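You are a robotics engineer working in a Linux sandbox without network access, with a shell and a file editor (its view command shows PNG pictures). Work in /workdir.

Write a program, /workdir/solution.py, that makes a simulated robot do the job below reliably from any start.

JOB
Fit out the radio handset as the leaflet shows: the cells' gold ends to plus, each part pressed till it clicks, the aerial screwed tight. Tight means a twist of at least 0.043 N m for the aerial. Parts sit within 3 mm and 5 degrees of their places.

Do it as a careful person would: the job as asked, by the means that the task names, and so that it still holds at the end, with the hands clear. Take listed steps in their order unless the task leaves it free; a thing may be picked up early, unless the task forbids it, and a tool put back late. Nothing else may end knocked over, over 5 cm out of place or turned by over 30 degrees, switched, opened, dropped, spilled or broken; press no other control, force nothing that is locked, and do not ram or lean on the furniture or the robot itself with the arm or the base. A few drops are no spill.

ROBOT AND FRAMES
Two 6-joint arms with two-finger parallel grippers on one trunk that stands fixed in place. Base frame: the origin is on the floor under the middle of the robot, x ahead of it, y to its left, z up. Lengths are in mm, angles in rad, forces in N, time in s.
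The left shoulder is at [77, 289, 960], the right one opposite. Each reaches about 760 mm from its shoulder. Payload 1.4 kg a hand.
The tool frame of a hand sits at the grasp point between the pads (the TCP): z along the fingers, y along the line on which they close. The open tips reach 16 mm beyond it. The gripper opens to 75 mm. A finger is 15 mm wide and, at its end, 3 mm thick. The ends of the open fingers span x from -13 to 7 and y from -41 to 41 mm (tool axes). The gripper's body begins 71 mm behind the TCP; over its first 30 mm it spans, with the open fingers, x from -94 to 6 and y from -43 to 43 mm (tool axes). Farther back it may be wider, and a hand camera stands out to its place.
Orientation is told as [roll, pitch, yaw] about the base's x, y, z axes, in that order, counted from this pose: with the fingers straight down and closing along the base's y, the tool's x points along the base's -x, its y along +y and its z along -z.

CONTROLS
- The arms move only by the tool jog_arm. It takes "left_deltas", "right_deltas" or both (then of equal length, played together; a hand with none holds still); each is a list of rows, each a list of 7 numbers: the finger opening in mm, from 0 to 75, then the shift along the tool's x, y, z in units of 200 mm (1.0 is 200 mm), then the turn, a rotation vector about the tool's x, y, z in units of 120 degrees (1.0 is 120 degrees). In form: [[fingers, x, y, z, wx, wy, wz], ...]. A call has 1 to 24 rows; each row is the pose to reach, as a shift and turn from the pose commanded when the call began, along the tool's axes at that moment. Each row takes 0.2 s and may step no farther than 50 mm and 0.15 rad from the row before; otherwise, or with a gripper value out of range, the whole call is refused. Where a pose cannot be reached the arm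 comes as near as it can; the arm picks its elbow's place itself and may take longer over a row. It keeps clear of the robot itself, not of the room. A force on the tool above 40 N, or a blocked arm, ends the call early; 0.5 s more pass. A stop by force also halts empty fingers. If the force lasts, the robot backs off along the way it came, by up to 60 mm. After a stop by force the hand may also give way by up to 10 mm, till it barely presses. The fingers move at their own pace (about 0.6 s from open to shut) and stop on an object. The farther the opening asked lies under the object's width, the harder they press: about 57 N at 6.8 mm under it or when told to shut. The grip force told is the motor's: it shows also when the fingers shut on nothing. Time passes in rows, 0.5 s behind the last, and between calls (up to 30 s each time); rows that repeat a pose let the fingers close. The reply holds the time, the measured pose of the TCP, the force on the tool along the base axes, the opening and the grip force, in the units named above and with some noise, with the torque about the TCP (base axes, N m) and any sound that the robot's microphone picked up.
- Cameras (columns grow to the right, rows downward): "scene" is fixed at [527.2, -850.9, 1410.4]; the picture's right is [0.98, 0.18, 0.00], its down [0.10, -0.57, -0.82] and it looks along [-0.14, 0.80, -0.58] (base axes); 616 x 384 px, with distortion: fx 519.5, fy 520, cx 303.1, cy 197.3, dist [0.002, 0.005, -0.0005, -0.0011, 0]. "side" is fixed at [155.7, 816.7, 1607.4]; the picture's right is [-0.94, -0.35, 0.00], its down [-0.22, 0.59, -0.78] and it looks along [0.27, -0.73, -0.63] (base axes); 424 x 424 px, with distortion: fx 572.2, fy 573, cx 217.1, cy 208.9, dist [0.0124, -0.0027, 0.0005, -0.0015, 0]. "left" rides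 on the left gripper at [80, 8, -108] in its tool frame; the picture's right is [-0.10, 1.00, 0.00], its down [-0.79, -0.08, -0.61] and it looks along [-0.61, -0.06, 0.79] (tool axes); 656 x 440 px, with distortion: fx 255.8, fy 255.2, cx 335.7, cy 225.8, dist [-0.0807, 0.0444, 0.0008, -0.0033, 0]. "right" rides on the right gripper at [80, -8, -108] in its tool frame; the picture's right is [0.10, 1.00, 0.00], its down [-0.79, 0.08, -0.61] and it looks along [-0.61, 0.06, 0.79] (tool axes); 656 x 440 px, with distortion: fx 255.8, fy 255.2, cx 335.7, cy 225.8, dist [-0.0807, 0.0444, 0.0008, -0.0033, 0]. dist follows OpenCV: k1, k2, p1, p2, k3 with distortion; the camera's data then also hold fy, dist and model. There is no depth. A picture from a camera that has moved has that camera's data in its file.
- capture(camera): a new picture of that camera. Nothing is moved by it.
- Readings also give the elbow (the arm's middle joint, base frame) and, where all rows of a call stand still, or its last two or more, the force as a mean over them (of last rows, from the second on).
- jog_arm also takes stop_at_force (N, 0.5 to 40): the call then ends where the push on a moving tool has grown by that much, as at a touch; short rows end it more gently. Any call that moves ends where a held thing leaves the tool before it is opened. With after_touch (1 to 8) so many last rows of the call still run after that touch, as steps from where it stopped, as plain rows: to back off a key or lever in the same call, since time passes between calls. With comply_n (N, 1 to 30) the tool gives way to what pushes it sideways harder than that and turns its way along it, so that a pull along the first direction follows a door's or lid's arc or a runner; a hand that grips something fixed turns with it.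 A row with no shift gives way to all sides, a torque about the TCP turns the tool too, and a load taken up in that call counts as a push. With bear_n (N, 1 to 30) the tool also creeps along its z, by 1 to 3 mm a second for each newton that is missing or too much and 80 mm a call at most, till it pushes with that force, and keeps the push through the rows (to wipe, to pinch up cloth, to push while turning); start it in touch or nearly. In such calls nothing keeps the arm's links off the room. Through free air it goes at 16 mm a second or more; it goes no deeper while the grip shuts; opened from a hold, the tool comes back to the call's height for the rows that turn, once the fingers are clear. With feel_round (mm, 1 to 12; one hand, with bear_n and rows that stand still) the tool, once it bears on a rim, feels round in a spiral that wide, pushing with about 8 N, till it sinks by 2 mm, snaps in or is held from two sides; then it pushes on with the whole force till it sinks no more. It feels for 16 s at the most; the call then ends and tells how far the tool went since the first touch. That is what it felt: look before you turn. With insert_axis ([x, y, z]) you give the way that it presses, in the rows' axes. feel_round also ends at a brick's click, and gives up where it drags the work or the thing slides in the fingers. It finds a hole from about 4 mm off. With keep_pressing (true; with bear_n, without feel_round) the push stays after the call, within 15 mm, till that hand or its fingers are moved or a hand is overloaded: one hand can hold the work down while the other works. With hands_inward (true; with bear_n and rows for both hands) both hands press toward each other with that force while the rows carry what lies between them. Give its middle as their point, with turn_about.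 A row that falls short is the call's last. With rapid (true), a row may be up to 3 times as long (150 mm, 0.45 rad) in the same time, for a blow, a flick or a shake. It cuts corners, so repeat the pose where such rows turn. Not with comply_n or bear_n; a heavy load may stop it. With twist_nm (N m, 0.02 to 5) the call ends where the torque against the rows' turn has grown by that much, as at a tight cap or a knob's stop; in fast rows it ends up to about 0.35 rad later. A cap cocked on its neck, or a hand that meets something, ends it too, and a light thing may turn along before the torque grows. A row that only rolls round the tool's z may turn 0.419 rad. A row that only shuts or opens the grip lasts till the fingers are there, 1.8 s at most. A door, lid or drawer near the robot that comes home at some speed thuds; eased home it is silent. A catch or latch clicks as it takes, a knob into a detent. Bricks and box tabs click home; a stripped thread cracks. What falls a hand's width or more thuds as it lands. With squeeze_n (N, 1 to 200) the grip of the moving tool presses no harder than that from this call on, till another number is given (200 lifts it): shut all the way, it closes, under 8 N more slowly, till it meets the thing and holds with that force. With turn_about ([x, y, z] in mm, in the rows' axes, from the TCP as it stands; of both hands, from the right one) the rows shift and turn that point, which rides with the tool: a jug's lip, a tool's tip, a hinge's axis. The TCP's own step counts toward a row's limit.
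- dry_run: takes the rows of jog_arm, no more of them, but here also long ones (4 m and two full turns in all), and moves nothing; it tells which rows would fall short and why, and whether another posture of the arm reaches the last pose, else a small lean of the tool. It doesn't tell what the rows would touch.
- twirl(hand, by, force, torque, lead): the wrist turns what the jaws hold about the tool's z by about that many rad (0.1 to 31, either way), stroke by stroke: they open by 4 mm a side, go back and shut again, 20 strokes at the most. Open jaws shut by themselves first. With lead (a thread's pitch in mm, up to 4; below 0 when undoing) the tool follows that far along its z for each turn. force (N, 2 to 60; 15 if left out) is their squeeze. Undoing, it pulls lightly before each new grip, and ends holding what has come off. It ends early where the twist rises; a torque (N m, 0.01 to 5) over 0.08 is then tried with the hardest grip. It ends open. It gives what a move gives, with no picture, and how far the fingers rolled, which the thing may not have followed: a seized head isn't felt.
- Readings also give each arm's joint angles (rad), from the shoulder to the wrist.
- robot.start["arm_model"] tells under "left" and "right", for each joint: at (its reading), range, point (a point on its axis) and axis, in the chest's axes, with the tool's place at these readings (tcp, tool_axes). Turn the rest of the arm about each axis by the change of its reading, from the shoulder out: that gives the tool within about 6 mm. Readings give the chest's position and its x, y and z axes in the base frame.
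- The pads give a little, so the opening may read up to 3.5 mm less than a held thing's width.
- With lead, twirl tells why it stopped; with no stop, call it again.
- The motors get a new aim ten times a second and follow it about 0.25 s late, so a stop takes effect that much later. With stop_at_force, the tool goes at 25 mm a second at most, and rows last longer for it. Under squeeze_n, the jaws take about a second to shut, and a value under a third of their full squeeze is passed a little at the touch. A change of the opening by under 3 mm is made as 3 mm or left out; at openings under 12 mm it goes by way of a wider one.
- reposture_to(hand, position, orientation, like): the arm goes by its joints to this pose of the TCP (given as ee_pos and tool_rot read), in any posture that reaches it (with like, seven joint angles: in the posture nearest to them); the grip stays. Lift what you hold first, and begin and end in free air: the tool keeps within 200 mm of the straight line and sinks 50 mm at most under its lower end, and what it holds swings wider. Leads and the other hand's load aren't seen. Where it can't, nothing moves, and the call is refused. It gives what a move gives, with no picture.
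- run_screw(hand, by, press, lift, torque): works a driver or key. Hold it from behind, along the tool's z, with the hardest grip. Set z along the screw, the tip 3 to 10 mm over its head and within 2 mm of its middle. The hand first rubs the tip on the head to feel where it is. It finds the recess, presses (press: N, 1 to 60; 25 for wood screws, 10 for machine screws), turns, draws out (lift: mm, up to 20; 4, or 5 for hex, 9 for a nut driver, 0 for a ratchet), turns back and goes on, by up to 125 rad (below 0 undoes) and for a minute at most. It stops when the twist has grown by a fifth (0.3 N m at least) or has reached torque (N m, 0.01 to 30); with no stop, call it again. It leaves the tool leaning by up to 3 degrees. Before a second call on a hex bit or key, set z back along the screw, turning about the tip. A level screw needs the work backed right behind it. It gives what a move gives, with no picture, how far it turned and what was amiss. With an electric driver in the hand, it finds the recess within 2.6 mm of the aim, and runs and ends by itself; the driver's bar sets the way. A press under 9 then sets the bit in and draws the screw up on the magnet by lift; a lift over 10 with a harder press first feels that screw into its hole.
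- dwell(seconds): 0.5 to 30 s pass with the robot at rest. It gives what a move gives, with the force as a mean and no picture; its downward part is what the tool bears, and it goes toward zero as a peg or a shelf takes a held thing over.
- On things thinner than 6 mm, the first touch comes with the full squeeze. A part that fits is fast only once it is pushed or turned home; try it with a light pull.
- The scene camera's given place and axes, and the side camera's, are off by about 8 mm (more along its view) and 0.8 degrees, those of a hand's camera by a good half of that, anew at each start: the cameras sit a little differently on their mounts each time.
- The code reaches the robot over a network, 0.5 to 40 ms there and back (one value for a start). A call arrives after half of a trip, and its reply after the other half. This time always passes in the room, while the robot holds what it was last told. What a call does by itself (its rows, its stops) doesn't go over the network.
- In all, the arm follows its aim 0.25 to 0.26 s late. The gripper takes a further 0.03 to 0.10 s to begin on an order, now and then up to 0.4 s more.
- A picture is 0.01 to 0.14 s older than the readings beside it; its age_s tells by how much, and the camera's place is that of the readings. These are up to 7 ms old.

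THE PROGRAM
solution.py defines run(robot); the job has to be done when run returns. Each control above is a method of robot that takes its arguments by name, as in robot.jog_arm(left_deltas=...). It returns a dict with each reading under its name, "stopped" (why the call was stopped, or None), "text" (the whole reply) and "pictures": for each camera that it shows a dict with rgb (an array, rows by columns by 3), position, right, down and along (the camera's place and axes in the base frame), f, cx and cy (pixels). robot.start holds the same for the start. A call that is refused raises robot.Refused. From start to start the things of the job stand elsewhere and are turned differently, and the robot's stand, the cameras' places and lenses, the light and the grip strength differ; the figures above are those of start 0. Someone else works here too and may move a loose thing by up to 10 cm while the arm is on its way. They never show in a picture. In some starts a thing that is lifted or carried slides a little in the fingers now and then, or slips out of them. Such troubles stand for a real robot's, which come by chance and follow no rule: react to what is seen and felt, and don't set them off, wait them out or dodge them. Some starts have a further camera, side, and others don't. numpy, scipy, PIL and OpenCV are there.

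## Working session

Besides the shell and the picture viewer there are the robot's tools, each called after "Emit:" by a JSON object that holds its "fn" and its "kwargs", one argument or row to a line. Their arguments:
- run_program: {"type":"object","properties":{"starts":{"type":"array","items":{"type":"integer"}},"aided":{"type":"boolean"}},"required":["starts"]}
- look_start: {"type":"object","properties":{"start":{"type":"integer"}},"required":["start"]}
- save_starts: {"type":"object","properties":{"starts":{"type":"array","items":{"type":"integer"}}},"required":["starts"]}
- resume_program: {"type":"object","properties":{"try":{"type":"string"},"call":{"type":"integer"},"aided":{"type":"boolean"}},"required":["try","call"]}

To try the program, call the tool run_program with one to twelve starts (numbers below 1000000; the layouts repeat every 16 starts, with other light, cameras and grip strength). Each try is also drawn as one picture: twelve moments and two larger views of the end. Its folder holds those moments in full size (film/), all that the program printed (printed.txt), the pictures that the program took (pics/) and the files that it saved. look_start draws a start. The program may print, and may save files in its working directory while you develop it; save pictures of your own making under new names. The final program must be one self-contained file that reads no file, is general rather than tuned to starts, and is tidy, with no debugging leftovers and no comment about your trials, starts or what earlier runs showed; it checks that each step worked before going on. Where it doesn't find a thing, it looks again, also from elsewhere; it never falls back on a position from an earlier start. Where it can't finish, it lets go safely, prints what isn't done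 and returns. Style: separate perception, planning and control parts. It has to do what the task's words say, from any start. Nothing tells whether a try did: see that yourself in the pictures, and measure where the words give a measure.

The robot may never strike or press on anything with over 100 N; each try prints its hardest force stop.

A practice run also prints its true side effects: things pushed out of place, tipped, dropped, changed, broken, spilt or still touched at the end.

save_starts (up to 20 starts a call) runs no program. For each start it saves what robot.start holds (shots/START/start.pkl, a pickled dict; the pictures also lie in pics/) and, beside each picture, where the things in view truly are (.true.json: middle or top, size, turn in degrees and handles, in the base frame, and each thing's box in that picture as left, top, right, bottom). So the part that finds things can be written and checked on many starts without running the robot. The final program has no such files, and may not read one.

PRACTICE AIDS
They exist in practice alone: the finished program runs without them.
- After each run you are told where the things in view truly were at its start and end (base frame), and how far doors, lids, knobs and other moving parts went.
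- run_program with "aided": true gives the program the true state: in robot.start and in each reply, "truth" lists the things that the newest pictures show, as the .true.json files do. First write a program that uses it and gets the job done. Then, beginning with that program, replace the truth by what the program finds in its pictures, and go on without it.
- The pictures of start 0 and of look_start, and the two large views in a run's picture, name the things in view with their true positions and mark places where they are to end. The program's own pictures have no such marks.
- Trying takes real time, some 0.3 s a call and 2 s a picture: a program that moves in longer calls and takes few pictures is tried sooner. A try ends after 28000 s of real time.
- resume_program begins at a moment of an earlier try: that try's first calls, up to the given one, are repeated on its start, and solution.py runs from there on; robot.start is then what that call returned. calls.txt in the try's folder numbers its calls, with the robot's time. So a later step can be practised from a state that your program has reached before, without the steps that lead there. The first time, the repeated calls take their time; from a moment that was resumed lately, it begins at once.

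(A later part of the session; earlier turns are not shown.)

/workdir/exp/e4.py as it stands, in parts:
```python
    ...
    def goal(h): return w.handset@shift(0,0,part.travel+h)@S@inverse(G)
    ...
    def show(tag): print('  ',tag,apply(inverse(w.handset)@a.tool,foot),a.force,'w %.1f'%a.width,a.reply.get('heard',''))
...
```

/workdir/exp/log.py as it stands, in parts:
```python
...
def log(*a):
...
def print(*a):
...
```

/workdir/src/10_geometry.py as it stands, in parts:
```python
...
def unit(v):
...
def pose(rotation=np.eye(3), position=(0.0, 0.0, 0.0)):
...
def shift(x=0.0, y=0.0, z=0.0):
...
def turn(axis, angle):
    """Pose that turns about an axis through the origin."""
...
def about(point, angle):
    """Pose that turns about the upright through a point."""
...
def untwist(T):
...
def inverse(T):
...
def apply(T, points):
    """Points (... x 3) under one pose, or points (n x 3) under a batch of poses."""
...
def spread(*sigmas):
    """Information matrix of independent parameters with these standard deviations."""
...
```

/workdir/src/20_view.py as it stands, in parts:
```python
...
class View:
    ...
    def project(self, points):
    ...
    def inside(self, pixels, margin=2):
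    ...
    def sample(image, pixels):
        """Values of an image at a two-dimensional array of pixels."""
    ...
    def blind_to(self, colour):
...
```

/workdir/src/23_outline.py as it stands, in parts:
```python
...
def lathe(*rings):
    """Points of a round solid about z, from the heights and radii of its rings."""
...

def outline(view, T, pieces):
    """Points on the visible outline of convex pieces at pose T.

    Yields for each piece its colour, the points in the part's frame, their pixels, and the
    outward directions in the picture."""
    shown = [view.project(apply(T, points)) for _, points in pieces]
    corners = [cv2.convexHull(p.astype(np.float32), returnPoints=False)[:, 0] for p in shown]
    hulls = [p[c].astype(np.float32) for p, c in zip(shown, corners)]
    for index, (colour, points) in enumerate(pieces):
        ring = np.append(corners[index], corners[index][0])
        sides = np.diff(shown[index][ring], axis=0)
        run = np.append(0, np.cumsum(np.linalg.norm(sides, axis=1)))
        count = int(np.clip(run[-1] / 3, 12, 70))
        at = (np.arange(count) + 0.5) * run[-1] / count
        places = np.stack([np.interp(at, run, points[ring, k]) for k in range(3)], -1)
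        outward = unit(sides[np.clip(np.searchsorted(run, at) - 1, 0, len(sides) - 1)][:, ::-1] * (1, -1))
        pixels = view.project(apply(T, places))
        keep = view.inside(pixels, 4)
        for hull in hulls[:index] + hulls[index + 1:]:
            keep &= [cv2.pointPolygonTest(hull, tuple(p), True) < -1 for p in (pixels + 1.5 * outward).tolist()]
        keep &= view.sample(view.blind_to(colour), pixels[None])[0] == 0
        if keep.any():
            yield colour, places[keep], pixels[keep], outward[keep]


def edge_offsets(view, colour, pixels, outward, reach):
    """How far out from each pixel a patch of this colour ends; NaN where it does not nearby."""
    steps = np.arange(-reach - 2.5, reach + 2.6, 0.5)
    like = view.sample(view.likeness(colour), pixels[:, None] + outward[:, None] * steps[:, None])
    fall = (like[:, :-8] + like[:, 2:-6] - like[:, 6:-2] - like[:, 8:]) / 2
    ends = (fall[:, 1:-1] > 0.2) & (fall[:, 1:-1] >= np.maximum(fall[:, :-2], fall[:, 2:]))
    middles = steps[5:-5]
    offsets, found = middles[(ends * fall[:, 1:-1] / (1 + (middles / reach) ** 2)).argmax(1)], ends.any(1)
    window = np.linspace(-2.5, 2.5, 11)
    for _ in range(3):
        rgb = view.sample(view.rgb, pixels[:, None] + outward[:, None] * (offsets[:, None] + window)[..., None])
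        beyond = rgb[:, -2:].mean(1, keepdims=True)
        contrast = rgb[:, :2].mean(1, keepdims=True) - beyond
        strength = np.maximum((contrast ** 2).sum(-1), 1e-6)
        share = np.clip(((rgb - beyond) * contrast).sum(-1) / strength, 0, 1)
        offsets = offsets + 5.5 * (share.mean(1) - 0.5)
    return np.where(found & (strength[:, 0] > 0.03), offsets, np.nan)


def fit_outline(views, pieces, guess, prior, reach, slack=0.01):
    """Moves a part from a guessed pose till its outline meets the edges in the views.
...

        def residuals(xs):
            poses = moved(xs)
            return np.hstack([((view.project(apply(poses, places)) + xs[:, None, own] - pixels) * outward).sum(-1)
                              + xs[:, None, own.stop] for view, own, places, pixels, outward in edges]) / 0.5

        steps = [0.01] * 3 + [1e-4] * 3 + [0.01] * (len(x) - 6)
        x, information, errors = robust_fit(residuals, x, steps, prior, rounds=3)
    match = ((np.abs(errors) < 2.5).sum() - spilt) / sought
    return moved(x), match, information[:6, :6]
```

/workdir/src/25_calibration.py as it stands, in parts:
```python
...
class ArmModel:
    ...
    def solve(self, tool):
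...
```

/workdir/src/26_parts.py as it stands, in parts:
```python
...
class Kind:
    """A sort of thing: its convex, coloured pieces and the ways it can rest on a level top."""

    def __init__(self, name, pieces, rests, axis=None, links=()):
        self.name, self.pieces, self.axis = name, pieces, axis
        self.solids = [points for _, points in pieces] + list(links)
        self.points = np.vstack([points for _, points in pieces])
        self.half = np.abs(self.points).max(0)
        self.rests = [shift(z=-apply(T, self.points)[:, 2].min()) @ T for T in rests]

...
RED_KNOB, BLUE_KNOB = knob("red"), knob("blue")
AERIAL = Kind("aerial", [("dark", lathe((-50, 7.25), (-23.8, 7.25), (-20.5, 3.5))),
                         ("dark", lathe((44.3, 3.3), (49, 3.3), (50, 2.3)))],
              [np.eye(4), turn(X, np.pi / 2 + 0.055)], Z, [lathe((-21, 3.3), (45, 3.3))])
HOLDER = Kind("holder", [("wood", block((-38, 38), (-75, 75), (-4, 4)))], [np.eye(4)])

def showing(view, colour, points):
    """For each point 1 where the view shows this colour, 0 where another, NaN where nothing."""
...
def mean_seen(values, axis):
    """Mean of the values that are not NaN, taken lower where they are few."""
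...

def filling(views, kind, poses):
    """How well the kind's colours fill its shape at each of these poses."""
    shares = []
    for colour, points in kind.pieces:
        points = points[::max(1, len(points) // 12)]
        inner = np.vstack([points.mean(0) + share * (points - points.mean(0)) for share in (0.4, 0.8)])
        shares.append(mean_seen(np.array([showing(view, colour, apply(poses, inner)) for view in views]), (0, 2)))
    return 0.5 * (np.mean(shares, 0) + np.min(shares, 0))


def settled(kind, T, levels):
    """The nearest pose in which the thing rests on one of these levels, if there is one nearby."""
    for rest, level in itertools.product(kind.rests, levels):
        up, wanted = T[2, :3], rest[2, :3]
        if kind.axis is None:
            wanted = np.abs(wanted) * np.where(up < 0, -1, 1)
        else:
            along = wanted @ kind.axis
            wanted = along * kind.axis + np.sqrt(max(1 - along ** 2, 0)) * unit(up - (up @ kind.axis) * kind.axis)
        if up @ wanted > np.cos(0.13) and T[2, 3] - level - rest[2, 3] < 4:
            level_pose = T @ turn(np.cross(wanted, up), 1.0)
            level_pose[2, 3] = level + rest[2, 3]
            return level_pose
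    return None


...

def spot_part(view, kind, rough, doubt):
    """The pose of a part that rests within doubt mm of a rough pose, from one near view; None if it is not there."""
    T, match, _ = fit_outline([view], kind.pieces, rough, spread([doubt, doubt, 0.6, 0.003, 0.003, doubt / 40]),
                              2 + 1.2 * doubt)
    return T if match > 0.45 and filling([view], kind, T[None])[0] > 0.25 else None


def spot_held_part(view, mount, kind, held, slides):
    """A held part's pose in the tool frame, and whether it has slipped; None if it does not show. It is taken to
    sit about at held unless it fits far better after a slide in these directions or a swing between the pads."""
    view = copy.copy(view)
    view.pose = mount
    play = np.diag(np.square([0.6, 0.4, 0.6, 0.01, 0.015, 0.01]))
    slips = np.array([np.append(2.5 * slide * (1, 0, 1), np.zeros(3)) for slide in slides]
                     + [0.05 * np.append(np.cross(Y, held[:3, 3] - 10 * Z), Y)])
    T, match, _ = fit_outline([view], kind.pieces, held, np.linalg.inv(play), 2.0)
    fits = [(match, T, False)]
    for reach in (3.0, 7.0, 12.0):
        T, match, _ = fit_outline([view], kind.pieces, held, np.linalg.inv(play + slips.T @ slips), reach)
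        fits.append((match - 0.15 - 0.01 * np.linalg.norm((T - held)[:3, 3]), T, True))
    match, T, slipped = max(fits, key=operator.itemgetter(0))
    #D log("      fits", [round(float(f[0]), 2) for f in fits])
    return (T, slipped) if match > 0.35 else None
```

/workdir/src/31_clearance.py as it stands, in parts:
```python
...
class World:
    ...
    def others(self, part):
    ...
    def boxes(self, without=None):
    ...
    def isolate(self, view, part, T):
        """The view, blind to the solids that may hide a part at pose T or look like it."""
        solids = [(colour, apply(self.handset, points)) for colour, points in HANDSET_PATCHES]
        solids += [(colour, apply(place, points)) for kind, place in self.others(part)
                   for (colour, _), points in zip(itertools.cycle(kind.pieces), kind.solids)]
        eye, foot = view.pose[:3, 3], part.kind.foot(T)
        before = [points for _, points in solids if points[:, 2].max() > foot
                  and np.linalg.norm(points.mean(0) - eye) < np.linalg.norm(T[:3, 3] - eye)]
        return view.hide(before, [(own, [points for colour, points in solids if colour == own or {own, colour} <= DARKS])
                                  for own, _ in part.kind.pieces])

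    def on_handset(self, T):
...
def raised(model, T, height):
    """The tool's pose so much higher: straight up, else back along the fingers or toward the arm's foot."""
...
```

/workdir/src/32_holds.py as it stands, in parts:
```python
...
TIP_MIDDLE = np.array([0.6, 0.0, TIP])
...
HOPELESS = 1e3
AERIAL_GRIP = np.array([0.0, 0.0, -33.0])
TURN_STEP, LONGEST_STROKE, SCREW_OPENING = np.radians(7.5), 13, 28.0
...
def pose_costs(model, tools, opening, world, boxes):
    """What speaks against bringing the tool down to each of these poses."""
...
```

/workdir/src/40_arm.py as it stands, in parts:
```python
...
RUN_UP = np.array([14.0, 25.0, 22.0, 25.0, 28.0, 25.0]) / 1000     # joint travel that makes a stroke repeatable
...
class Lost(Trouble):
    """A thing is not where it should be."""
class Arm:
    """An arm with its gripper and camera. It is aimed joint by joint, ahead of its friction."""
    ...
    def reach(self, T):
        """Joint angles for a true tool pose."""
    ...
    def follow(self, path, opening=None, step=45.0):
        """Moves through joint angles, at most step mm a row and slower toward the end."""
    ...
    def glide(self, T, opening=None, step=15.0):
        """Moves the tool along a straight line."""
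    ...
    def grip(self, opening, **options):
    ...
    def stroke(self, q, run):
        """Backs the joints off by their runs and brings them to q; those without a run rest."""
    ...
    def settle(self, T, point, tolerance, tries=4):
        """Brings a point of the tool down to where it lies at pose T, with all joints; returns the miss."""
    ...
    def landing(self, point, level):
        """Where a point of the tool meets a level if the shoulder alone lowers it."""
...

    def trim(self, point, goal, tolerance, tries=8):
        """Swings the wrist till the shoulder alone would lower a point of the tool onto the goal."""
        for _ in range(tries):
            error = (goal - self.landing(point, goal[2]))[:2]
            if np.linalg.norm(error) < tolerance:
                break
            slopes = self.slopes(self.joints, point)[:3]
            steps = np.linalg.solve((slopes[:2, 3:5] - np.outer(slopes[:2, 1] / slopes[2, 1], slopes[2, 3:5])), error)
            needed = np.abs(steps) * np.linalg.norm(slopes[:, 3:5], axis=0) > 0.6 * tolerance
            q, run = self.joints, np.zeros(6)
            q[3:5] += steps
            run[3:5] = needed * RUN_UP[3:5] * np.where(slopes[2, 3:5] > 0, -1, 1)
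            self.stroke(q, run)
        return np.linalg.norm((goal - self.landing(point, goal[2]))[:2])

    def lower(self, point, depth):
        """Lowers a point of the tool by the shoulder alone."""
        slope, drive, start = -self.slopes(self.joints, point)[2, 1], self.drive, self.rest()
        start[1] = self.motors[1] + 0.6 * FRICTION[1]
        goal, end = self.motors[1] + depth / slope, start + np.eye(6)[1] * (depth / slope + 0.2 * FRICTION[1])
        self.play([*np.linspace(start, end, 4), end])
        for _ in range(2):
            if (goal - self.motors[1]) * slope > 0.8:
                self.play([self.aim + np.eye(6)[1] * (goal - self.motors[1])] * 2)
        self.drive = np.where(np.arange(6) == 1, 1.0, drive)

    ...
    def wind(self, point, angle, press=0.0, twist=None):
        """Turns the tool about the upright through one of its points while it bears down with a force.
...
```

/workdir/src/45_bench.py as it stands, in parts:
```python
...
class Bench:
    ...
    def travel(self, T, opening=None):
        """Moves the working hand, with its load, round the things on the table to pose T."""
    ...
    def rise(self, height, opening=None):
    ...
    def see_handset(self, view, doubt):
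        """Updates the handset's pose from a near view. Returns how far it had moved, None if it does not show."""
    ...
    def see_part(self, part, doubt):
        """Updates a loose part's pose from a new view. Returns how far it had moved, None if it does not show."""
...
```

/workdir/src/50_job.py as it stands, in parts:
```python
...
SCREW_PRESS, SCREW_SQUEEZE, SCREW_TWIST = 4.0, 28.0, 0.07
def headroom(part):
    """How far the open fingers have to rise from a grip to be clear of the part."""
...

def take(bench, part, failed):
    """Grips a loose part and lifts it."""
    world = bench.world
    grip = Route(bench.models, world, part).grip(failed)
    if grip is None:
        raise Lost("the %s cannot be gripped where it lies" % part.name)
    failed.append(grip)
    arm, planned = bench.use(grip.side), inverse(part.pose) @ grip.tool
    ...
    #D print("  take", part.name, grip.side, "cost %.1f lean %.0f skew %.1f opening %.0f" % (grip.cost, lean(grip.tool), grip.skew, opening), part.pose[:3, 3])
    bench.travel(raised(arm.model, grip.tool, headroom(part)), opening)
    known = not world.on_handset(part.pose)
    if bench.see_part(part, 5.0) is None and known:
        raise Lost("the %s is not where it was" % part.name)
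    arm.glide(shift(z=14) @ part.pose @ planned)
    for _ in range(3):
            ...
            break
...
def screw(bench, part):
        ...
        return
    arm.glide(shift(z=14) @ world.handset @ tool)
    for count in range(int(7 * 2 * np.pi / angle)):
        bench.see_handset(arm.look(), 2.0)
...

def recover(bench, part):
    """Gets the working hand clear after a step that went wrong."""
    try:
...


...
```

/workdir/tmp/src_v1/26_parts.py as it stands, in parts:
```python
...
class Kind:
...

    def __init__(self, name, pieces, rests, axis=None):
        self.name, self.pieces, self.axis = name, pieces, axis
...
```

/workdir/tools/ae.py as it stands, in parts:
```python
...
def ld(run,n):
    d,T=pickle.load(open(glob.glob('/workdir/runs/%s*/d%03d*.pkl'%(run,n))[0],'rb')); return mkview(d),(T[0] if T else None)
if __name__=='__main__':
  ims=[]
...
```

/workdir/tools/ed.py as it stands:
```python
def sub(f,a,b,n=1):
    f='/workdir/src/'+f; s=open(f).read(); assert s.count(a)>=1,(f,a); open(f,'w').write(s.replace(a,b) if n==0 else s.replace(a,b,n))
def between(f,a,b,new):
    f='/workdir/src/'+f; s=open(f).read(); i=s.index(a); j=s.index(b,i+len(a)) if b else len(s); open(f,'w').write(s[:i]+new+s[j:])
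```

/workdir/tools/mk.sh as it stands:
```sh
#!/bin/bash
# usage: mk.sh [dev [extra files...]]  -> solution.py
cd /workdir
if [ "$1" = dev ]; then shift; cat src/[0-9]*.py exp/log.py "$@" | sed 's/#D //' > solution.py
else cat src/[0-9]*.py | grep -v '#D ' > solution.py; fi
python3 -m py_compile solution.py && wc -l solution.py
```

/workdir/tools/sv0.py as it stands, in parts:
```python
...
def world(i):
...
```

View /workdir/tmp/a.png

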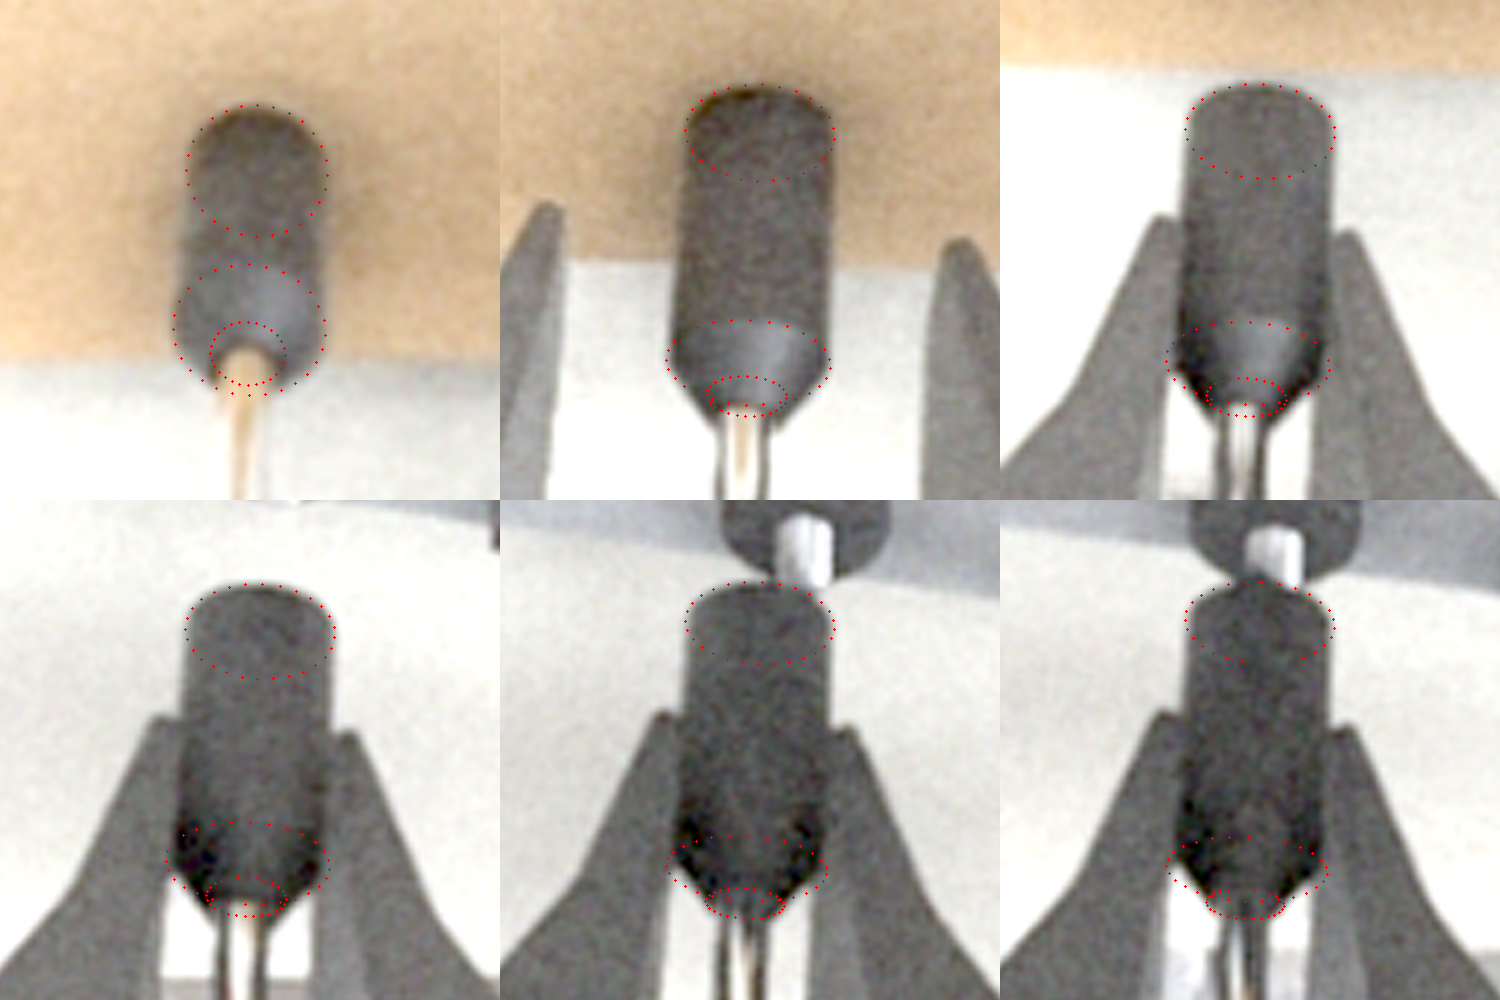

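```bash
cd /workdir; python3 - <<'EOF'
exec(open('/workdir/tools/ed.py').read())
between('23_outline.py','def outline(view','def edge_offsets','''def outline(view, T, pieces):
    """Points on the visible edges of convex pieces at pose T; a piece without a colour only hides others.

    Yields for each stretch its colour, the points in the part's frame, their pixels, and the directions in
    the picture in which the colour ends."""
    shown = [view.project(apply(T, points)) for _, points in pieces]
    corners = [cv2.convexHull(p.astype(np.float32), returnPoints=False)[:, 0] for p in shown]
    distances = [np.linalg.norm(apply(T, points.mean(0)) - view.pose[:3, 3]) for _, points in pieces]
    for index, (colour, points) in enumerate(pieces):
        if colour is None:
            continue
        ring = np.append(corners[index], corners[index][0])
        sides = np.diff(shown[index][ring], axis=0)
        run = np.append(0, np.cumsum(np.linalg.norm(sides, axis=1)))
        count = int(np.clip(run[-1] / 2, 12, 80))
        at = (np.arange(count) + 0.5) * run[-1] / count
        places = np.stack([np.interp(at, run, points[ring, k]) for k in range(3)], -1)
        outward = unit(sides[np.clip(np.searchsorted(run, at) - 1, 0, len(sides) - 1)][:, ::-1] * (1, -1))
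        pixels = view.project(apply(T, places))
        stretches = [[colour, 1, np.ones(count, bool)]]
        for other, (other_colour, _) in enumerate(pieces):
            if other != index:
                hull = shown[other][corners[other]].astype(np.float32)
                depth = np.array([cv2.pointPolygonTest(hull, p, True) for p in (pixels + 1.5 * outward).tolist()])
                stretches[0][2] &= depth < -1
                if other_colour not in (None, colour) and distances[other] > distances[index]:
                    stretches.append([other_colour, -1, depth > 2.5])
        for shade, sign, keep in stretches:
            keep = keep & view.inside(pixels, 4) & (view.sample(view.blind_to(shade), pixels[None])[0] == 0)
            if keep.any():
                yield shade, places[keep], pixels[keep], sign * outward[keep]


''')
sub('23_outline.py','''for view, own, places, pixels, outward in edges]) / 0.5''','''for view, own, places, pixels, outward in edges]) / 0.6''')
sub('23_outline.py','''np.abs(errors) < 2.5''','''np.abs(errors) < 2.1''')
sub('26_parts.py','''axis=None, links=()):''','''axis=None):''')
sub('26_parts.py','''        self.solids = [points for _, points in pieces] + list(links)
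        self.points = np.vstack([points for _, points in pieces])
''','''        self.solids = [points for _, points in pieces]
        self.points = np.vstack(self.solids)
''')
between('26_parts.py','AERIAL = Kind','HOLDER =','''AERIAL = Kind("aerial", [("dark", lathe((-50, 7.1), (-24, 7.1), (-19, 2.8))),
                         ("dark", lathe((44.3, 3.3), (49, 3.3), (50, 2.3))), (None, lathe((-19, 2.4), (44, 2.4)))],
              [np.eye(4), turn(X, np.pi / 2 + 0.055)], Z)
''')
between('26_parts.py','def filling(','def settled','''def filling(views, pieces, poses):
    """How well the pieces' colours fill their shapes at each of these poses."""
    shares = []
    for colour, points in filter(operator.itemgetter(0), pieces):
        points = points[::max(1, len(points) // 12)]
        inner = np.vstack([points.mean(0) + share * (points - points.mean(0)) for share in (0.4, 0.8)])
        shares.append(mean_seen(np.array([showing(view, colour, apply(poses, inner)) for view in views]), (0, 2)))
    return 0.5 * (np.mean(shares, 0) + np.min(shares, 0))


''')
sub('26_parts.py','filling(views, kind, ','filling(views, kind.pieces, ',0)
between('26_parts.py','def spot_part(','def spot_held_part','''def visible_share(view, kind, T):
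    """How much of a part at pose T the view would show."""
    colour, points = kind.pieces[0]
    points = np.vstack([points, (points + points.mean(0)) / 2])
    return np.isfinite(showing(view, colour, apply(T, points))).mean()


def spot_part(view, kind, rough, doubt):
    """The pose of a part that rests within doubt mm of a rough pose, from one near view; None if it is not there."""
    T, match, _ = fit_outline([view], kind.pieces, rough, spread([doubt, doubt, 0.6, 0.003, 0.003, doubt / 40]),
                              2 + 1.2 * doubt)
    seen = match > 0.45 and visible_share(view, kind, T) > 0.55 and filling([view], kind.pieces[:1], T[None])[0] > 0.3
    return T if seen else None


''')
sub('31_clearance.py','''                   for (colour, _), points in zip(itertools.cycle(kind.pieces), kind.solids)]''','''                   for colour, points in kind.pieces]''')
sub('31_clearance.py','''for own, _ in part.kind.pieces])''','''for own, _ in part.kind.pieces if own])''')
EOF
cat > tools/ae2.py <<'EOF'
exec(open('/workdir/tools/ae.py').read().split("if __name__")[0])
D=[ld('030',n) for n in (36,37,38,39)]
def score(r,zs,zt,rt):
    pcs=[("dark",lathe((-50,r),(zs,r),(zt,rt))),AERIAL.pieces[2]]; E=[]
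    for v,T in D:
        T2,m,_=fit_outline([v],pcs,T,spread([1,1,.6,.003,.003,.03]),3.)
        e=np.hstack([edge_offsets(v,c,px,o,3) for c,pl,px,o in outline(v,T2,pcs)]); E.append(np.nan_to_num(np.abs(e),nan=1.5).clip(0,1.5).mean())
    return np.array(E)
for r in (6.9,7.0,7.15,7.3):
  for zs,zt,rt in ((-24,-19,2.8),(-24,-18,2.6),(-25,-19,2.8),(-23,-18,2.8),(-24,-20,3.2),(-26,-20,2.8)): e=score(r,zs,zt,rt); print(r,zs,zt,rt,e,'%.3f'%e.mean())
EOF
python3 tools/ae2.py
```

```text
6.9 -24 -19 2.8 [0.38 0.78 0.77 0.71] 0.660
6.9 -24 -18 2.6 [0.38 0.74 0.65 0.61] 0.595
6.9 -25 -19 2.8 [0.52 0.89 0.84 0.8 ] 0.761
6.9 -23 -18 2.8 [0.27 0.64 0.53 0.5 ] 0.484
6.9 -24 -20 3.2 [0.38 0.79 0.82 0.78] 0.691
6.9 -26 -20 2.8 [0.67 0.96 0.96 0.93] 0.880
7.0 -24 -19 2.8 [0.28 0.61 0.63 0.6 ] 0.532
7.0 -24 -18 2.6 [0.28 0.58 0.52 0.49] 0.467
7.0 -25 -19 2.8 [0.43 0.72 0.71 0.67] 0.633
7.0 -23 -18 2.8 [0.25 0.51 0.42 0.39] 0.391
7.0 -24 -20 3.2 [0.28 0.63 0.69 0.66] 0.564
7.0 -26 -20 2.8 [0.6  0.84 0.78 0.75] 0.742
7.15 -24 -19 2.8 [0.21 0.42 0.43 0.4 ] 0.365
7.15 -24 -18 2.6 [0.21 0.37 0.33 0.29] 0.299
7.15 -25 -19 2.8 [0.35 0.53 0.52 0.48] 0.466
7.15 -23 -18 2.8 [0.25 0.33 0.23 0.2 ] 0.252
7.15 -24 -20 3.2 [0.21 0.44 0.48 0.45] 0.396
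7.15 -26 -20 2.8 [0.49 0.62 0.6  0.58] 0.574
7.3 -24 -19 2.8 [0.25 0.36 0.3  0.3 ] 0.301
7.3 -24 -18 2.6 [0.25 0.3  0.2  0.18] 0.232
7.3 -25 -19 2.8 [0.29 0.45 0.36 0.38] 0.372
7.3 -23 -18 2.8 [0.36 0.26 0.12 0.1 ] 0.209
7.3 -24 -20 3.2 [0.25 0.35 0.35 0.34] 0.322
7.3 -26 -20 2.8 [0.43 0.58 0.46 0.42] 0.473
```

```bash
cd /workdir; python3 - <<'EOF'
exec(open('/workdir/tools/ed.py').read())
sub('26_parts.py','lathe((-50, 7.1), (-24, 7.1), (-19, 2.8))','lathe((-50, 7.25), (-23.3, 7.25), (-18, 2.8))')
sub('26_parts.py','lathe((-19, 2.4), (44, 2.4))','lathe((-18, 2.4), (44, 2.4))')
between('50_job.py','''    bench.travel(raised(arm.model, grip.tool, headroom(part)), opening)
    known''','''    arm.glide(shift(z=14) @ part.pose @ planned)''','''    over, known = raised(arm.model, grip.tool, headroom(part)), not world.on_handset(part.pose)
    bench.travel(over, opening)
    if not see_from_about(bench, part, over) and known:
        raise Lost("the %s is not where it was" % part.name)
''')
sub('50_job.py','''def take(bench, part, failed):''','''def see_from_about(bench, part, over):
    """Measures a loose part from the pose over it, or from beside that; returns whether it showed."""
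    if bench.see_part(part, 5.0) is not None:
        return True
    arm, asides, seen = bench.arm, shift(z=10) @ over @ shift(y=np.array([35.0, -35.0])), False
    for aside in asides[pose_costs(arm.model, asides, arm.width, bench.world, bench.world.boxes()) < HOPELESS]:
        if not seen:
            bench.travel(aside)
            seen = bench.see_part(part, 5.0) is not None
    bench.travel(over)
    return seen


def take(bench, part, failed):''')
between('40_arm.py','    def trim(','    def lower(','''    def trim(self, point, goal, tolerance, tries=6):
        """Swings the wrist, or the elbow if the wrist would only do what the shoulder does, till the shoulder
        alone would lower a point of the tool onto the goal."""
        slopes = self.slopes(self.joints, point)[:3]
        effects = slopes[:2] - np.outer(slopes[:2, 1] / slopes[2, 1], slopes[2])
        used = [3 if np.linalg.norm(effects[:, 3]) > 0.9 * abs(slopes[2, 3]) else 2, 4]
        for _ in range(tries):
            error = (goal - self.landing(point, goal[2]))[:2]
            if np.linalg.norm(error) < tolerance:
                break
            q, run, steps = self.joints, np.zeros(6), np.linalg.solve(effects[:, used], error)
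            needed = np.abs(steps) * np.linalg.norm(effects[:, used], axis=0) > 0.6 * tolerance
            q[used] += steps
            run[used] = needed * RUN_UP[used] * np.where(slopes[2, used] > 0, -1, 1)
            self.stroke(q, run)

''')
between('50_job.py','    arm.glide(shift(z=14) @ world.handset @ tool)\n    for count','def recover','''    arm.glide(shift(z=12) @ world.handset @ tool)
    for count in range(int(5.5 * 2 * np.pi / angle)):
        bench.see_handset(arm.look(), 2.0)
        #D tell("aerial", "handset")
        axis = apply(world.handset @ part.seat, AERIAL_GRIP)
        arm.settle(world.handset @ tool, TIP_MIDDLE, 1.5)
        arm.grip(0, squeeze_n=SCREW_SQUEEZE)
        if abs(arm.width - 13.5) > 3.5:
            part.seated, part.pose = False, None
            raise Lost("the aerial is not on its stud")
        #D start = arm.tool
        stalled = arm.wind(apply(inverse(arm.tool), axis) * (1, 0, 1), -angle, SCREW_PRESS)
        #D log("    stroke", count, "w %.1f" % arm.width, "turned %.1f" % np.degrees(untwist(arm.tool @ inverse(start))[5]), np.array(arm.reply[side + "_wrist_torque"]) * 1000, arm.force, "lag", (arm.aim - arm.motors) * 1000, "off", apply(inverse(arm.tool), axis), arm.reply.get("heard", ""))
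        arm.grip(SCREW_OPENING, squeeze_n=200)
        turned, lifts = untwist(arm.tool @ inverse(world.handset @ tool))[5], np.linspace(0, 12, 9)
        arm.follow(arm.reach(about(axis, np.linspace(turned, 0, 9)) @ shift(z=lifts) @ world.handset @ tool))
    part.fitted = True
    bench.rise(headroom(part))


''')
EOF
cat >> exp/log.py <<'EOF'
_TRUTH={}
_look=Arm.look
def look(self):
    cap=self.robot.capture
    class R:
        def __getattr__(s,k): return getattr(robot,k)
        def capture(s,**k):
            r=cap(**k); _TRUTH['t']=r.get('truth') or []; return r
    robot=self.robot; self.robot=R()
    try: return _look(self)
    finally: self.robot=robot
Arm.look=look
def tell(*names):
    t=_TRUTH.get('t',[]); t=t if isinstance(t,list) else t.get('things',[])
    s=[(x['name'][:8],x['centre'],x.get('yaw'),x.get('tilt')) for x in t if any(n in x['name'] for n in names)]
    if s: log('     T',*s)
EOF
tools/mk.sh dev
```

```text
2216 solution.py
```

Emit:
{"fn": "run_program", "kwargs": {
  "starts": [0,1,2],
  "aided": true
}}

```text
start 0: the program ran to its end; ended at 1206 s after 578 calls; force stops 0; side effects: none; picture: runs/031_start0/film.png
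truly, at the start (base frame, mm): radio handset middle [512.0, -40.0, 767.0], turned -15.0 degrees; green cell middle [528.0, -178.0, 747.0], turned 19.0 degrees; green cell middle [544.0, -258.0, 747.0], turned -81.0 degrees; cell cover middle [456.0, 128.0, 752.0], turned 62.0 degrees; crystal middle [372.0, -50.0, 744.0], turned 130.0 degrees; red stick knob middle [329.0, 32.0, 750.0], turned 69.0 degrees; blue stick knob middle [362.0, 156.0, 750.0], turned 93.0 degrees; aerial middle [482.0, -198.0, 798.0], turned -77.0 degrees; yellow two-by-two sloped brick middle [405.0, -465.0, 752.0], turned 87.0 degrees; black two-by-two sloped brick middle [405.0, -375.0, 752.0], turned 94.0 degrees; red two-by-two sloped brick middle [480.0, -465.0, 752.0], turned 92.0 degrees; toy wheel middle [485.0, -561.0, 754.0], turned to 0.0 degrees (shut 0.0, open 360.0); black two-by-two sloped brick middle [480.0, -375.0, 752.0], turned 97.0 degrees; dark grey wheeled base middle [525.0, -610.0, 758.0], turned -90.0 degrees; grey two-by-four building plate middle [555.0, -465.0, 745.0], turned -82.0 degrees; toy wheel middle [565.0, -561.0, 754.0], turned to 0.0 degrees (shut 0.0, open 360.0)
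truly, at the end (base frame, mm): radio handset middle [511.0, -37.0, 767.0], turned -24.0 degrees; green cell middle [509.0, -42.0, 781.0], turned -26.0 degrees; green cell middle [497.0, -70.0, 781.0], turned -27.0 degrees; cell cover middle [503.0, -56.0, 782.0], turned -24.0 degrees; crystal middle [491.0, 17.0, 782.0], turned 156.0 degrees; red stick knob middle [453.0, -20.0, 794.0], turned 92.0 degrees; blue stick knob middle [563.0, -69.0, 794.0], turned 56.0 degrees; aerial middle [528.0, 0.0, 825.0], turned -22.0 degrees; black two-by-two sloped brick middle [405.0, -375.0, 752.0], turned 94.0 degrees; cell holder middle [431.0, -210.0, 750.0], turned -77.0 degrees; black two-by-two sloped brick middle [480.0, -375.0, 752.0], turned 97.0 degrees; yellow two-by-two sloped brick middle [405.0, -465.0, 752.0], turned 87.0 degrees; red two-by-two sloped brick middle [480.0, -465.0, 752.0], turned 92.0 degrees; red two-by-two sloped brick middle [555.0, -375.0, 752.0], turned -90.0 degrees; grey two-by-four building plate middle [555.0, -465.0, 745.0], turned -82.0 degrees
truly, parts that move: toy wheel turns from 0 (shut) to 360 (open) degrees: 0 at the start, 0 to 0 on the way, 0 at the end; toy wheel turns from 0 (shut) to 360 (open) degrees: 0 at the start, 0 to 0 on the way, 0 at the end; toy wheel turns from 0 (shut) to 360 (open) degrees: 0 at the start, 0 to 0 on the way, 0 at the end
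  TROUBLE the second cell is not where it was clock 239.8
  look round 0
  TROUBLE there is no way to set the second cell down clock 356.8
The handset is fitted out.

start 1: the program ran to its end; ended at 653 s after 371 calls; force stops 0; side effects: none; picture: runs/031_start1/film.png
truly, at the start (base frame, mm): radio handset middle [522.0, 122.0, 767.0], turned -148.0 degrees; green cell middle [470.0, -12.0, 752.0], turned -93.0 degrees; green cell middle [447.0, -125.0, 747.0], turned 16.0 degrees; cell cover middle [352.0, 49.0, 752.0], turned 43.0 degrees; crystal middle [346.0, 222.0, 744.0], turned -102.0 degrees; red stick knob middle [389.0, 289.0, 750.0], turned 104.0 degrees; blue stick knob middle [544.0, 309.0, 750.0], turned 7.0 degrees; aerial middle [492.0, -62.0, 798.0], turned -90.0 degrees; yellow two-by-two sloped brick middle [405.0, -315.0, 752.0], turned 87.0 degrees; toy wheel middle [485.0, -411.0, 754.0], turned to 0.0 degrees (shut 0.0, open 360.0); red two-by-two sloped brick middle [480.0, -315.0, 752.0], turned 92.0 degrees; black two-by-two sloped brick middle [405.0, -225.0, 752.0], turned 94.0 degrees; toy wheel middle [485.0, -509.0, 754.0], turned to 0.0 degrees (shut 0.0, open 360.0); dark grey wheeled base middle [525.0, -460.0, 758.0], turned -90.0 degrees; black two-by-two sloped brick middle [480.0, -225.0, 752.0], turned 97.0 degrees; toy wheel middle [565.0, -411.0, 754.0], turned to 0.0 degrees (shut 0.0, open 360.0)
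truly, at the end (base frame, mm): radio handset middle [521.0, 122.0, 767.0], turned -148.0 degrees; green cell middle [348.0, 146.0, 747.0], turned 89.0 degrees; green cell middle [518.0, 127.0, 781.0], turned -148.0 degrees; cell cover middle [352.0, 49.0, 752.0], turned 43.0 degrees; crystal middle [346.0, 222.0, 744.0], turned -102.0 degrees; red stick knob middle [389.0, 289.0, 750.0], turned 104.0 degrees; blue stick knob middle [544.0, 309.0, 750.0], turned 7.0 degrees; aerial middle [492.0, -62.0, 798.0], turned -90.0 degrees; yellow two-by-two sloped brick middle [405.0, -315.0, 752.0], turned 87.0 degrees; black two-by-two sloped brick middle [405.0, -225.0, 752.0], turned 94.0 degrees; red two-by-two sloped brick middle [480.0, -315.0, 752.0], turned 92.0 degrees; toy wheel middle [485.0, -411.0, 754.0], turned to 0.0 degrees (shut 0.0, open 360.0); black two-by-two sloped brick middle [480.0, -225.0, 752.0], turned 97.0 degrees; dark grey wheeled base middle [525.0, -460.0, 758.0], turned -90.0 degrees; grey two-by-four building plate middle [555.0, -315.0, 745.0], turned -82.0 degrees; toy wheel middle [485.0, -509.0, 754.0], turned to 0.0 degrees (shut 0.0, open 360.0)
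truly, parts that move: toy wheel turns from 0 (shut) to 360 (open) degrees: 0 at the start, 0 to 0 on the way, 0 at the end; toy wheel turns from 0 (shut) to 360 (open) degrees: 0 at the start, 0 to 0 on the way, 0 at the end; toy wheel turns from 0 (shut) to 360 (open) degrees: 0 at the start, 0 to 0 on the way, 0 at the end; toy wheel turns from 0 (shut) to 360 (open) degrees: 0 at the start, 0 to 0 on the way, 0 at the end
  TROUBLE the second cell is not where it was clock 267.6
  look round 0
Stopped: the second cell is not where it was
Not fitted: second cell, cover, crystal, red knob, blue knob, aerial

start 2: the program ran to its end; ended at 770 s after 453 calls; force stops 0; side effects: none; picture: runs/031_start2/film.png
truly, at the start (base frame, mm): radio handset middle [477.0, -79.0, 767.0], turned 149.0 degrees; green cell middle [627.0, 7.0, 747.0], turned -23.0 degrees; green cell middle [354.0, 1.0, 747.0], turned -66.0 degrees; cell cover middle [548.0, 58.0, 752.0], turned -26.0 degrees; crystal middle [421.0, 90.0, 744.0], turned -153.0 degrees; red stick knob middle [446.0, 167.0, 750.0], turned 113.0 degrees; blue stick knob middle [361.0, 63.0, 750.0], turned -59.0 degrees; aerial middle [689.0, -168.0, 798.0], turned -49.0 degrees; cell holder middle [650.0, -203.0, 750.0], turned -49.0 degrees; leaflet middle [735.0, 156.0, 873.0], turned -40.0 degrees
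truly, at the end (base frame, mm): radio handset middle [475.0, -77.0, 767.0], turned 151.0 degrees; green cell middle [493.0, -46.0, 781.0], turned 146.0 degrees; green cell middle [478.0, -72.0, 781.0], turned 149.0 degrees; cell cover middle [484.0, 49.0, 752.0], turned 44.0 degrees; crystal middle [421.0, 90.0, 744.0], turned -153.0 degrees; red stick knob middle [446.0, 167.0, 750.0], turned 113.0 degrees; blue stick knob middle [361.0, 63.0, 750.0], turned -59.0 degrees; aerial middle [689.0, -168.0, 798.0], turned -49.0 degrees
  TROUBLE the cover is not where it was clock 374.6
  look round 0
Stopped: the cover is not where it was
Not fitted: cover, crystal, red knob, blue knob, aerial
```

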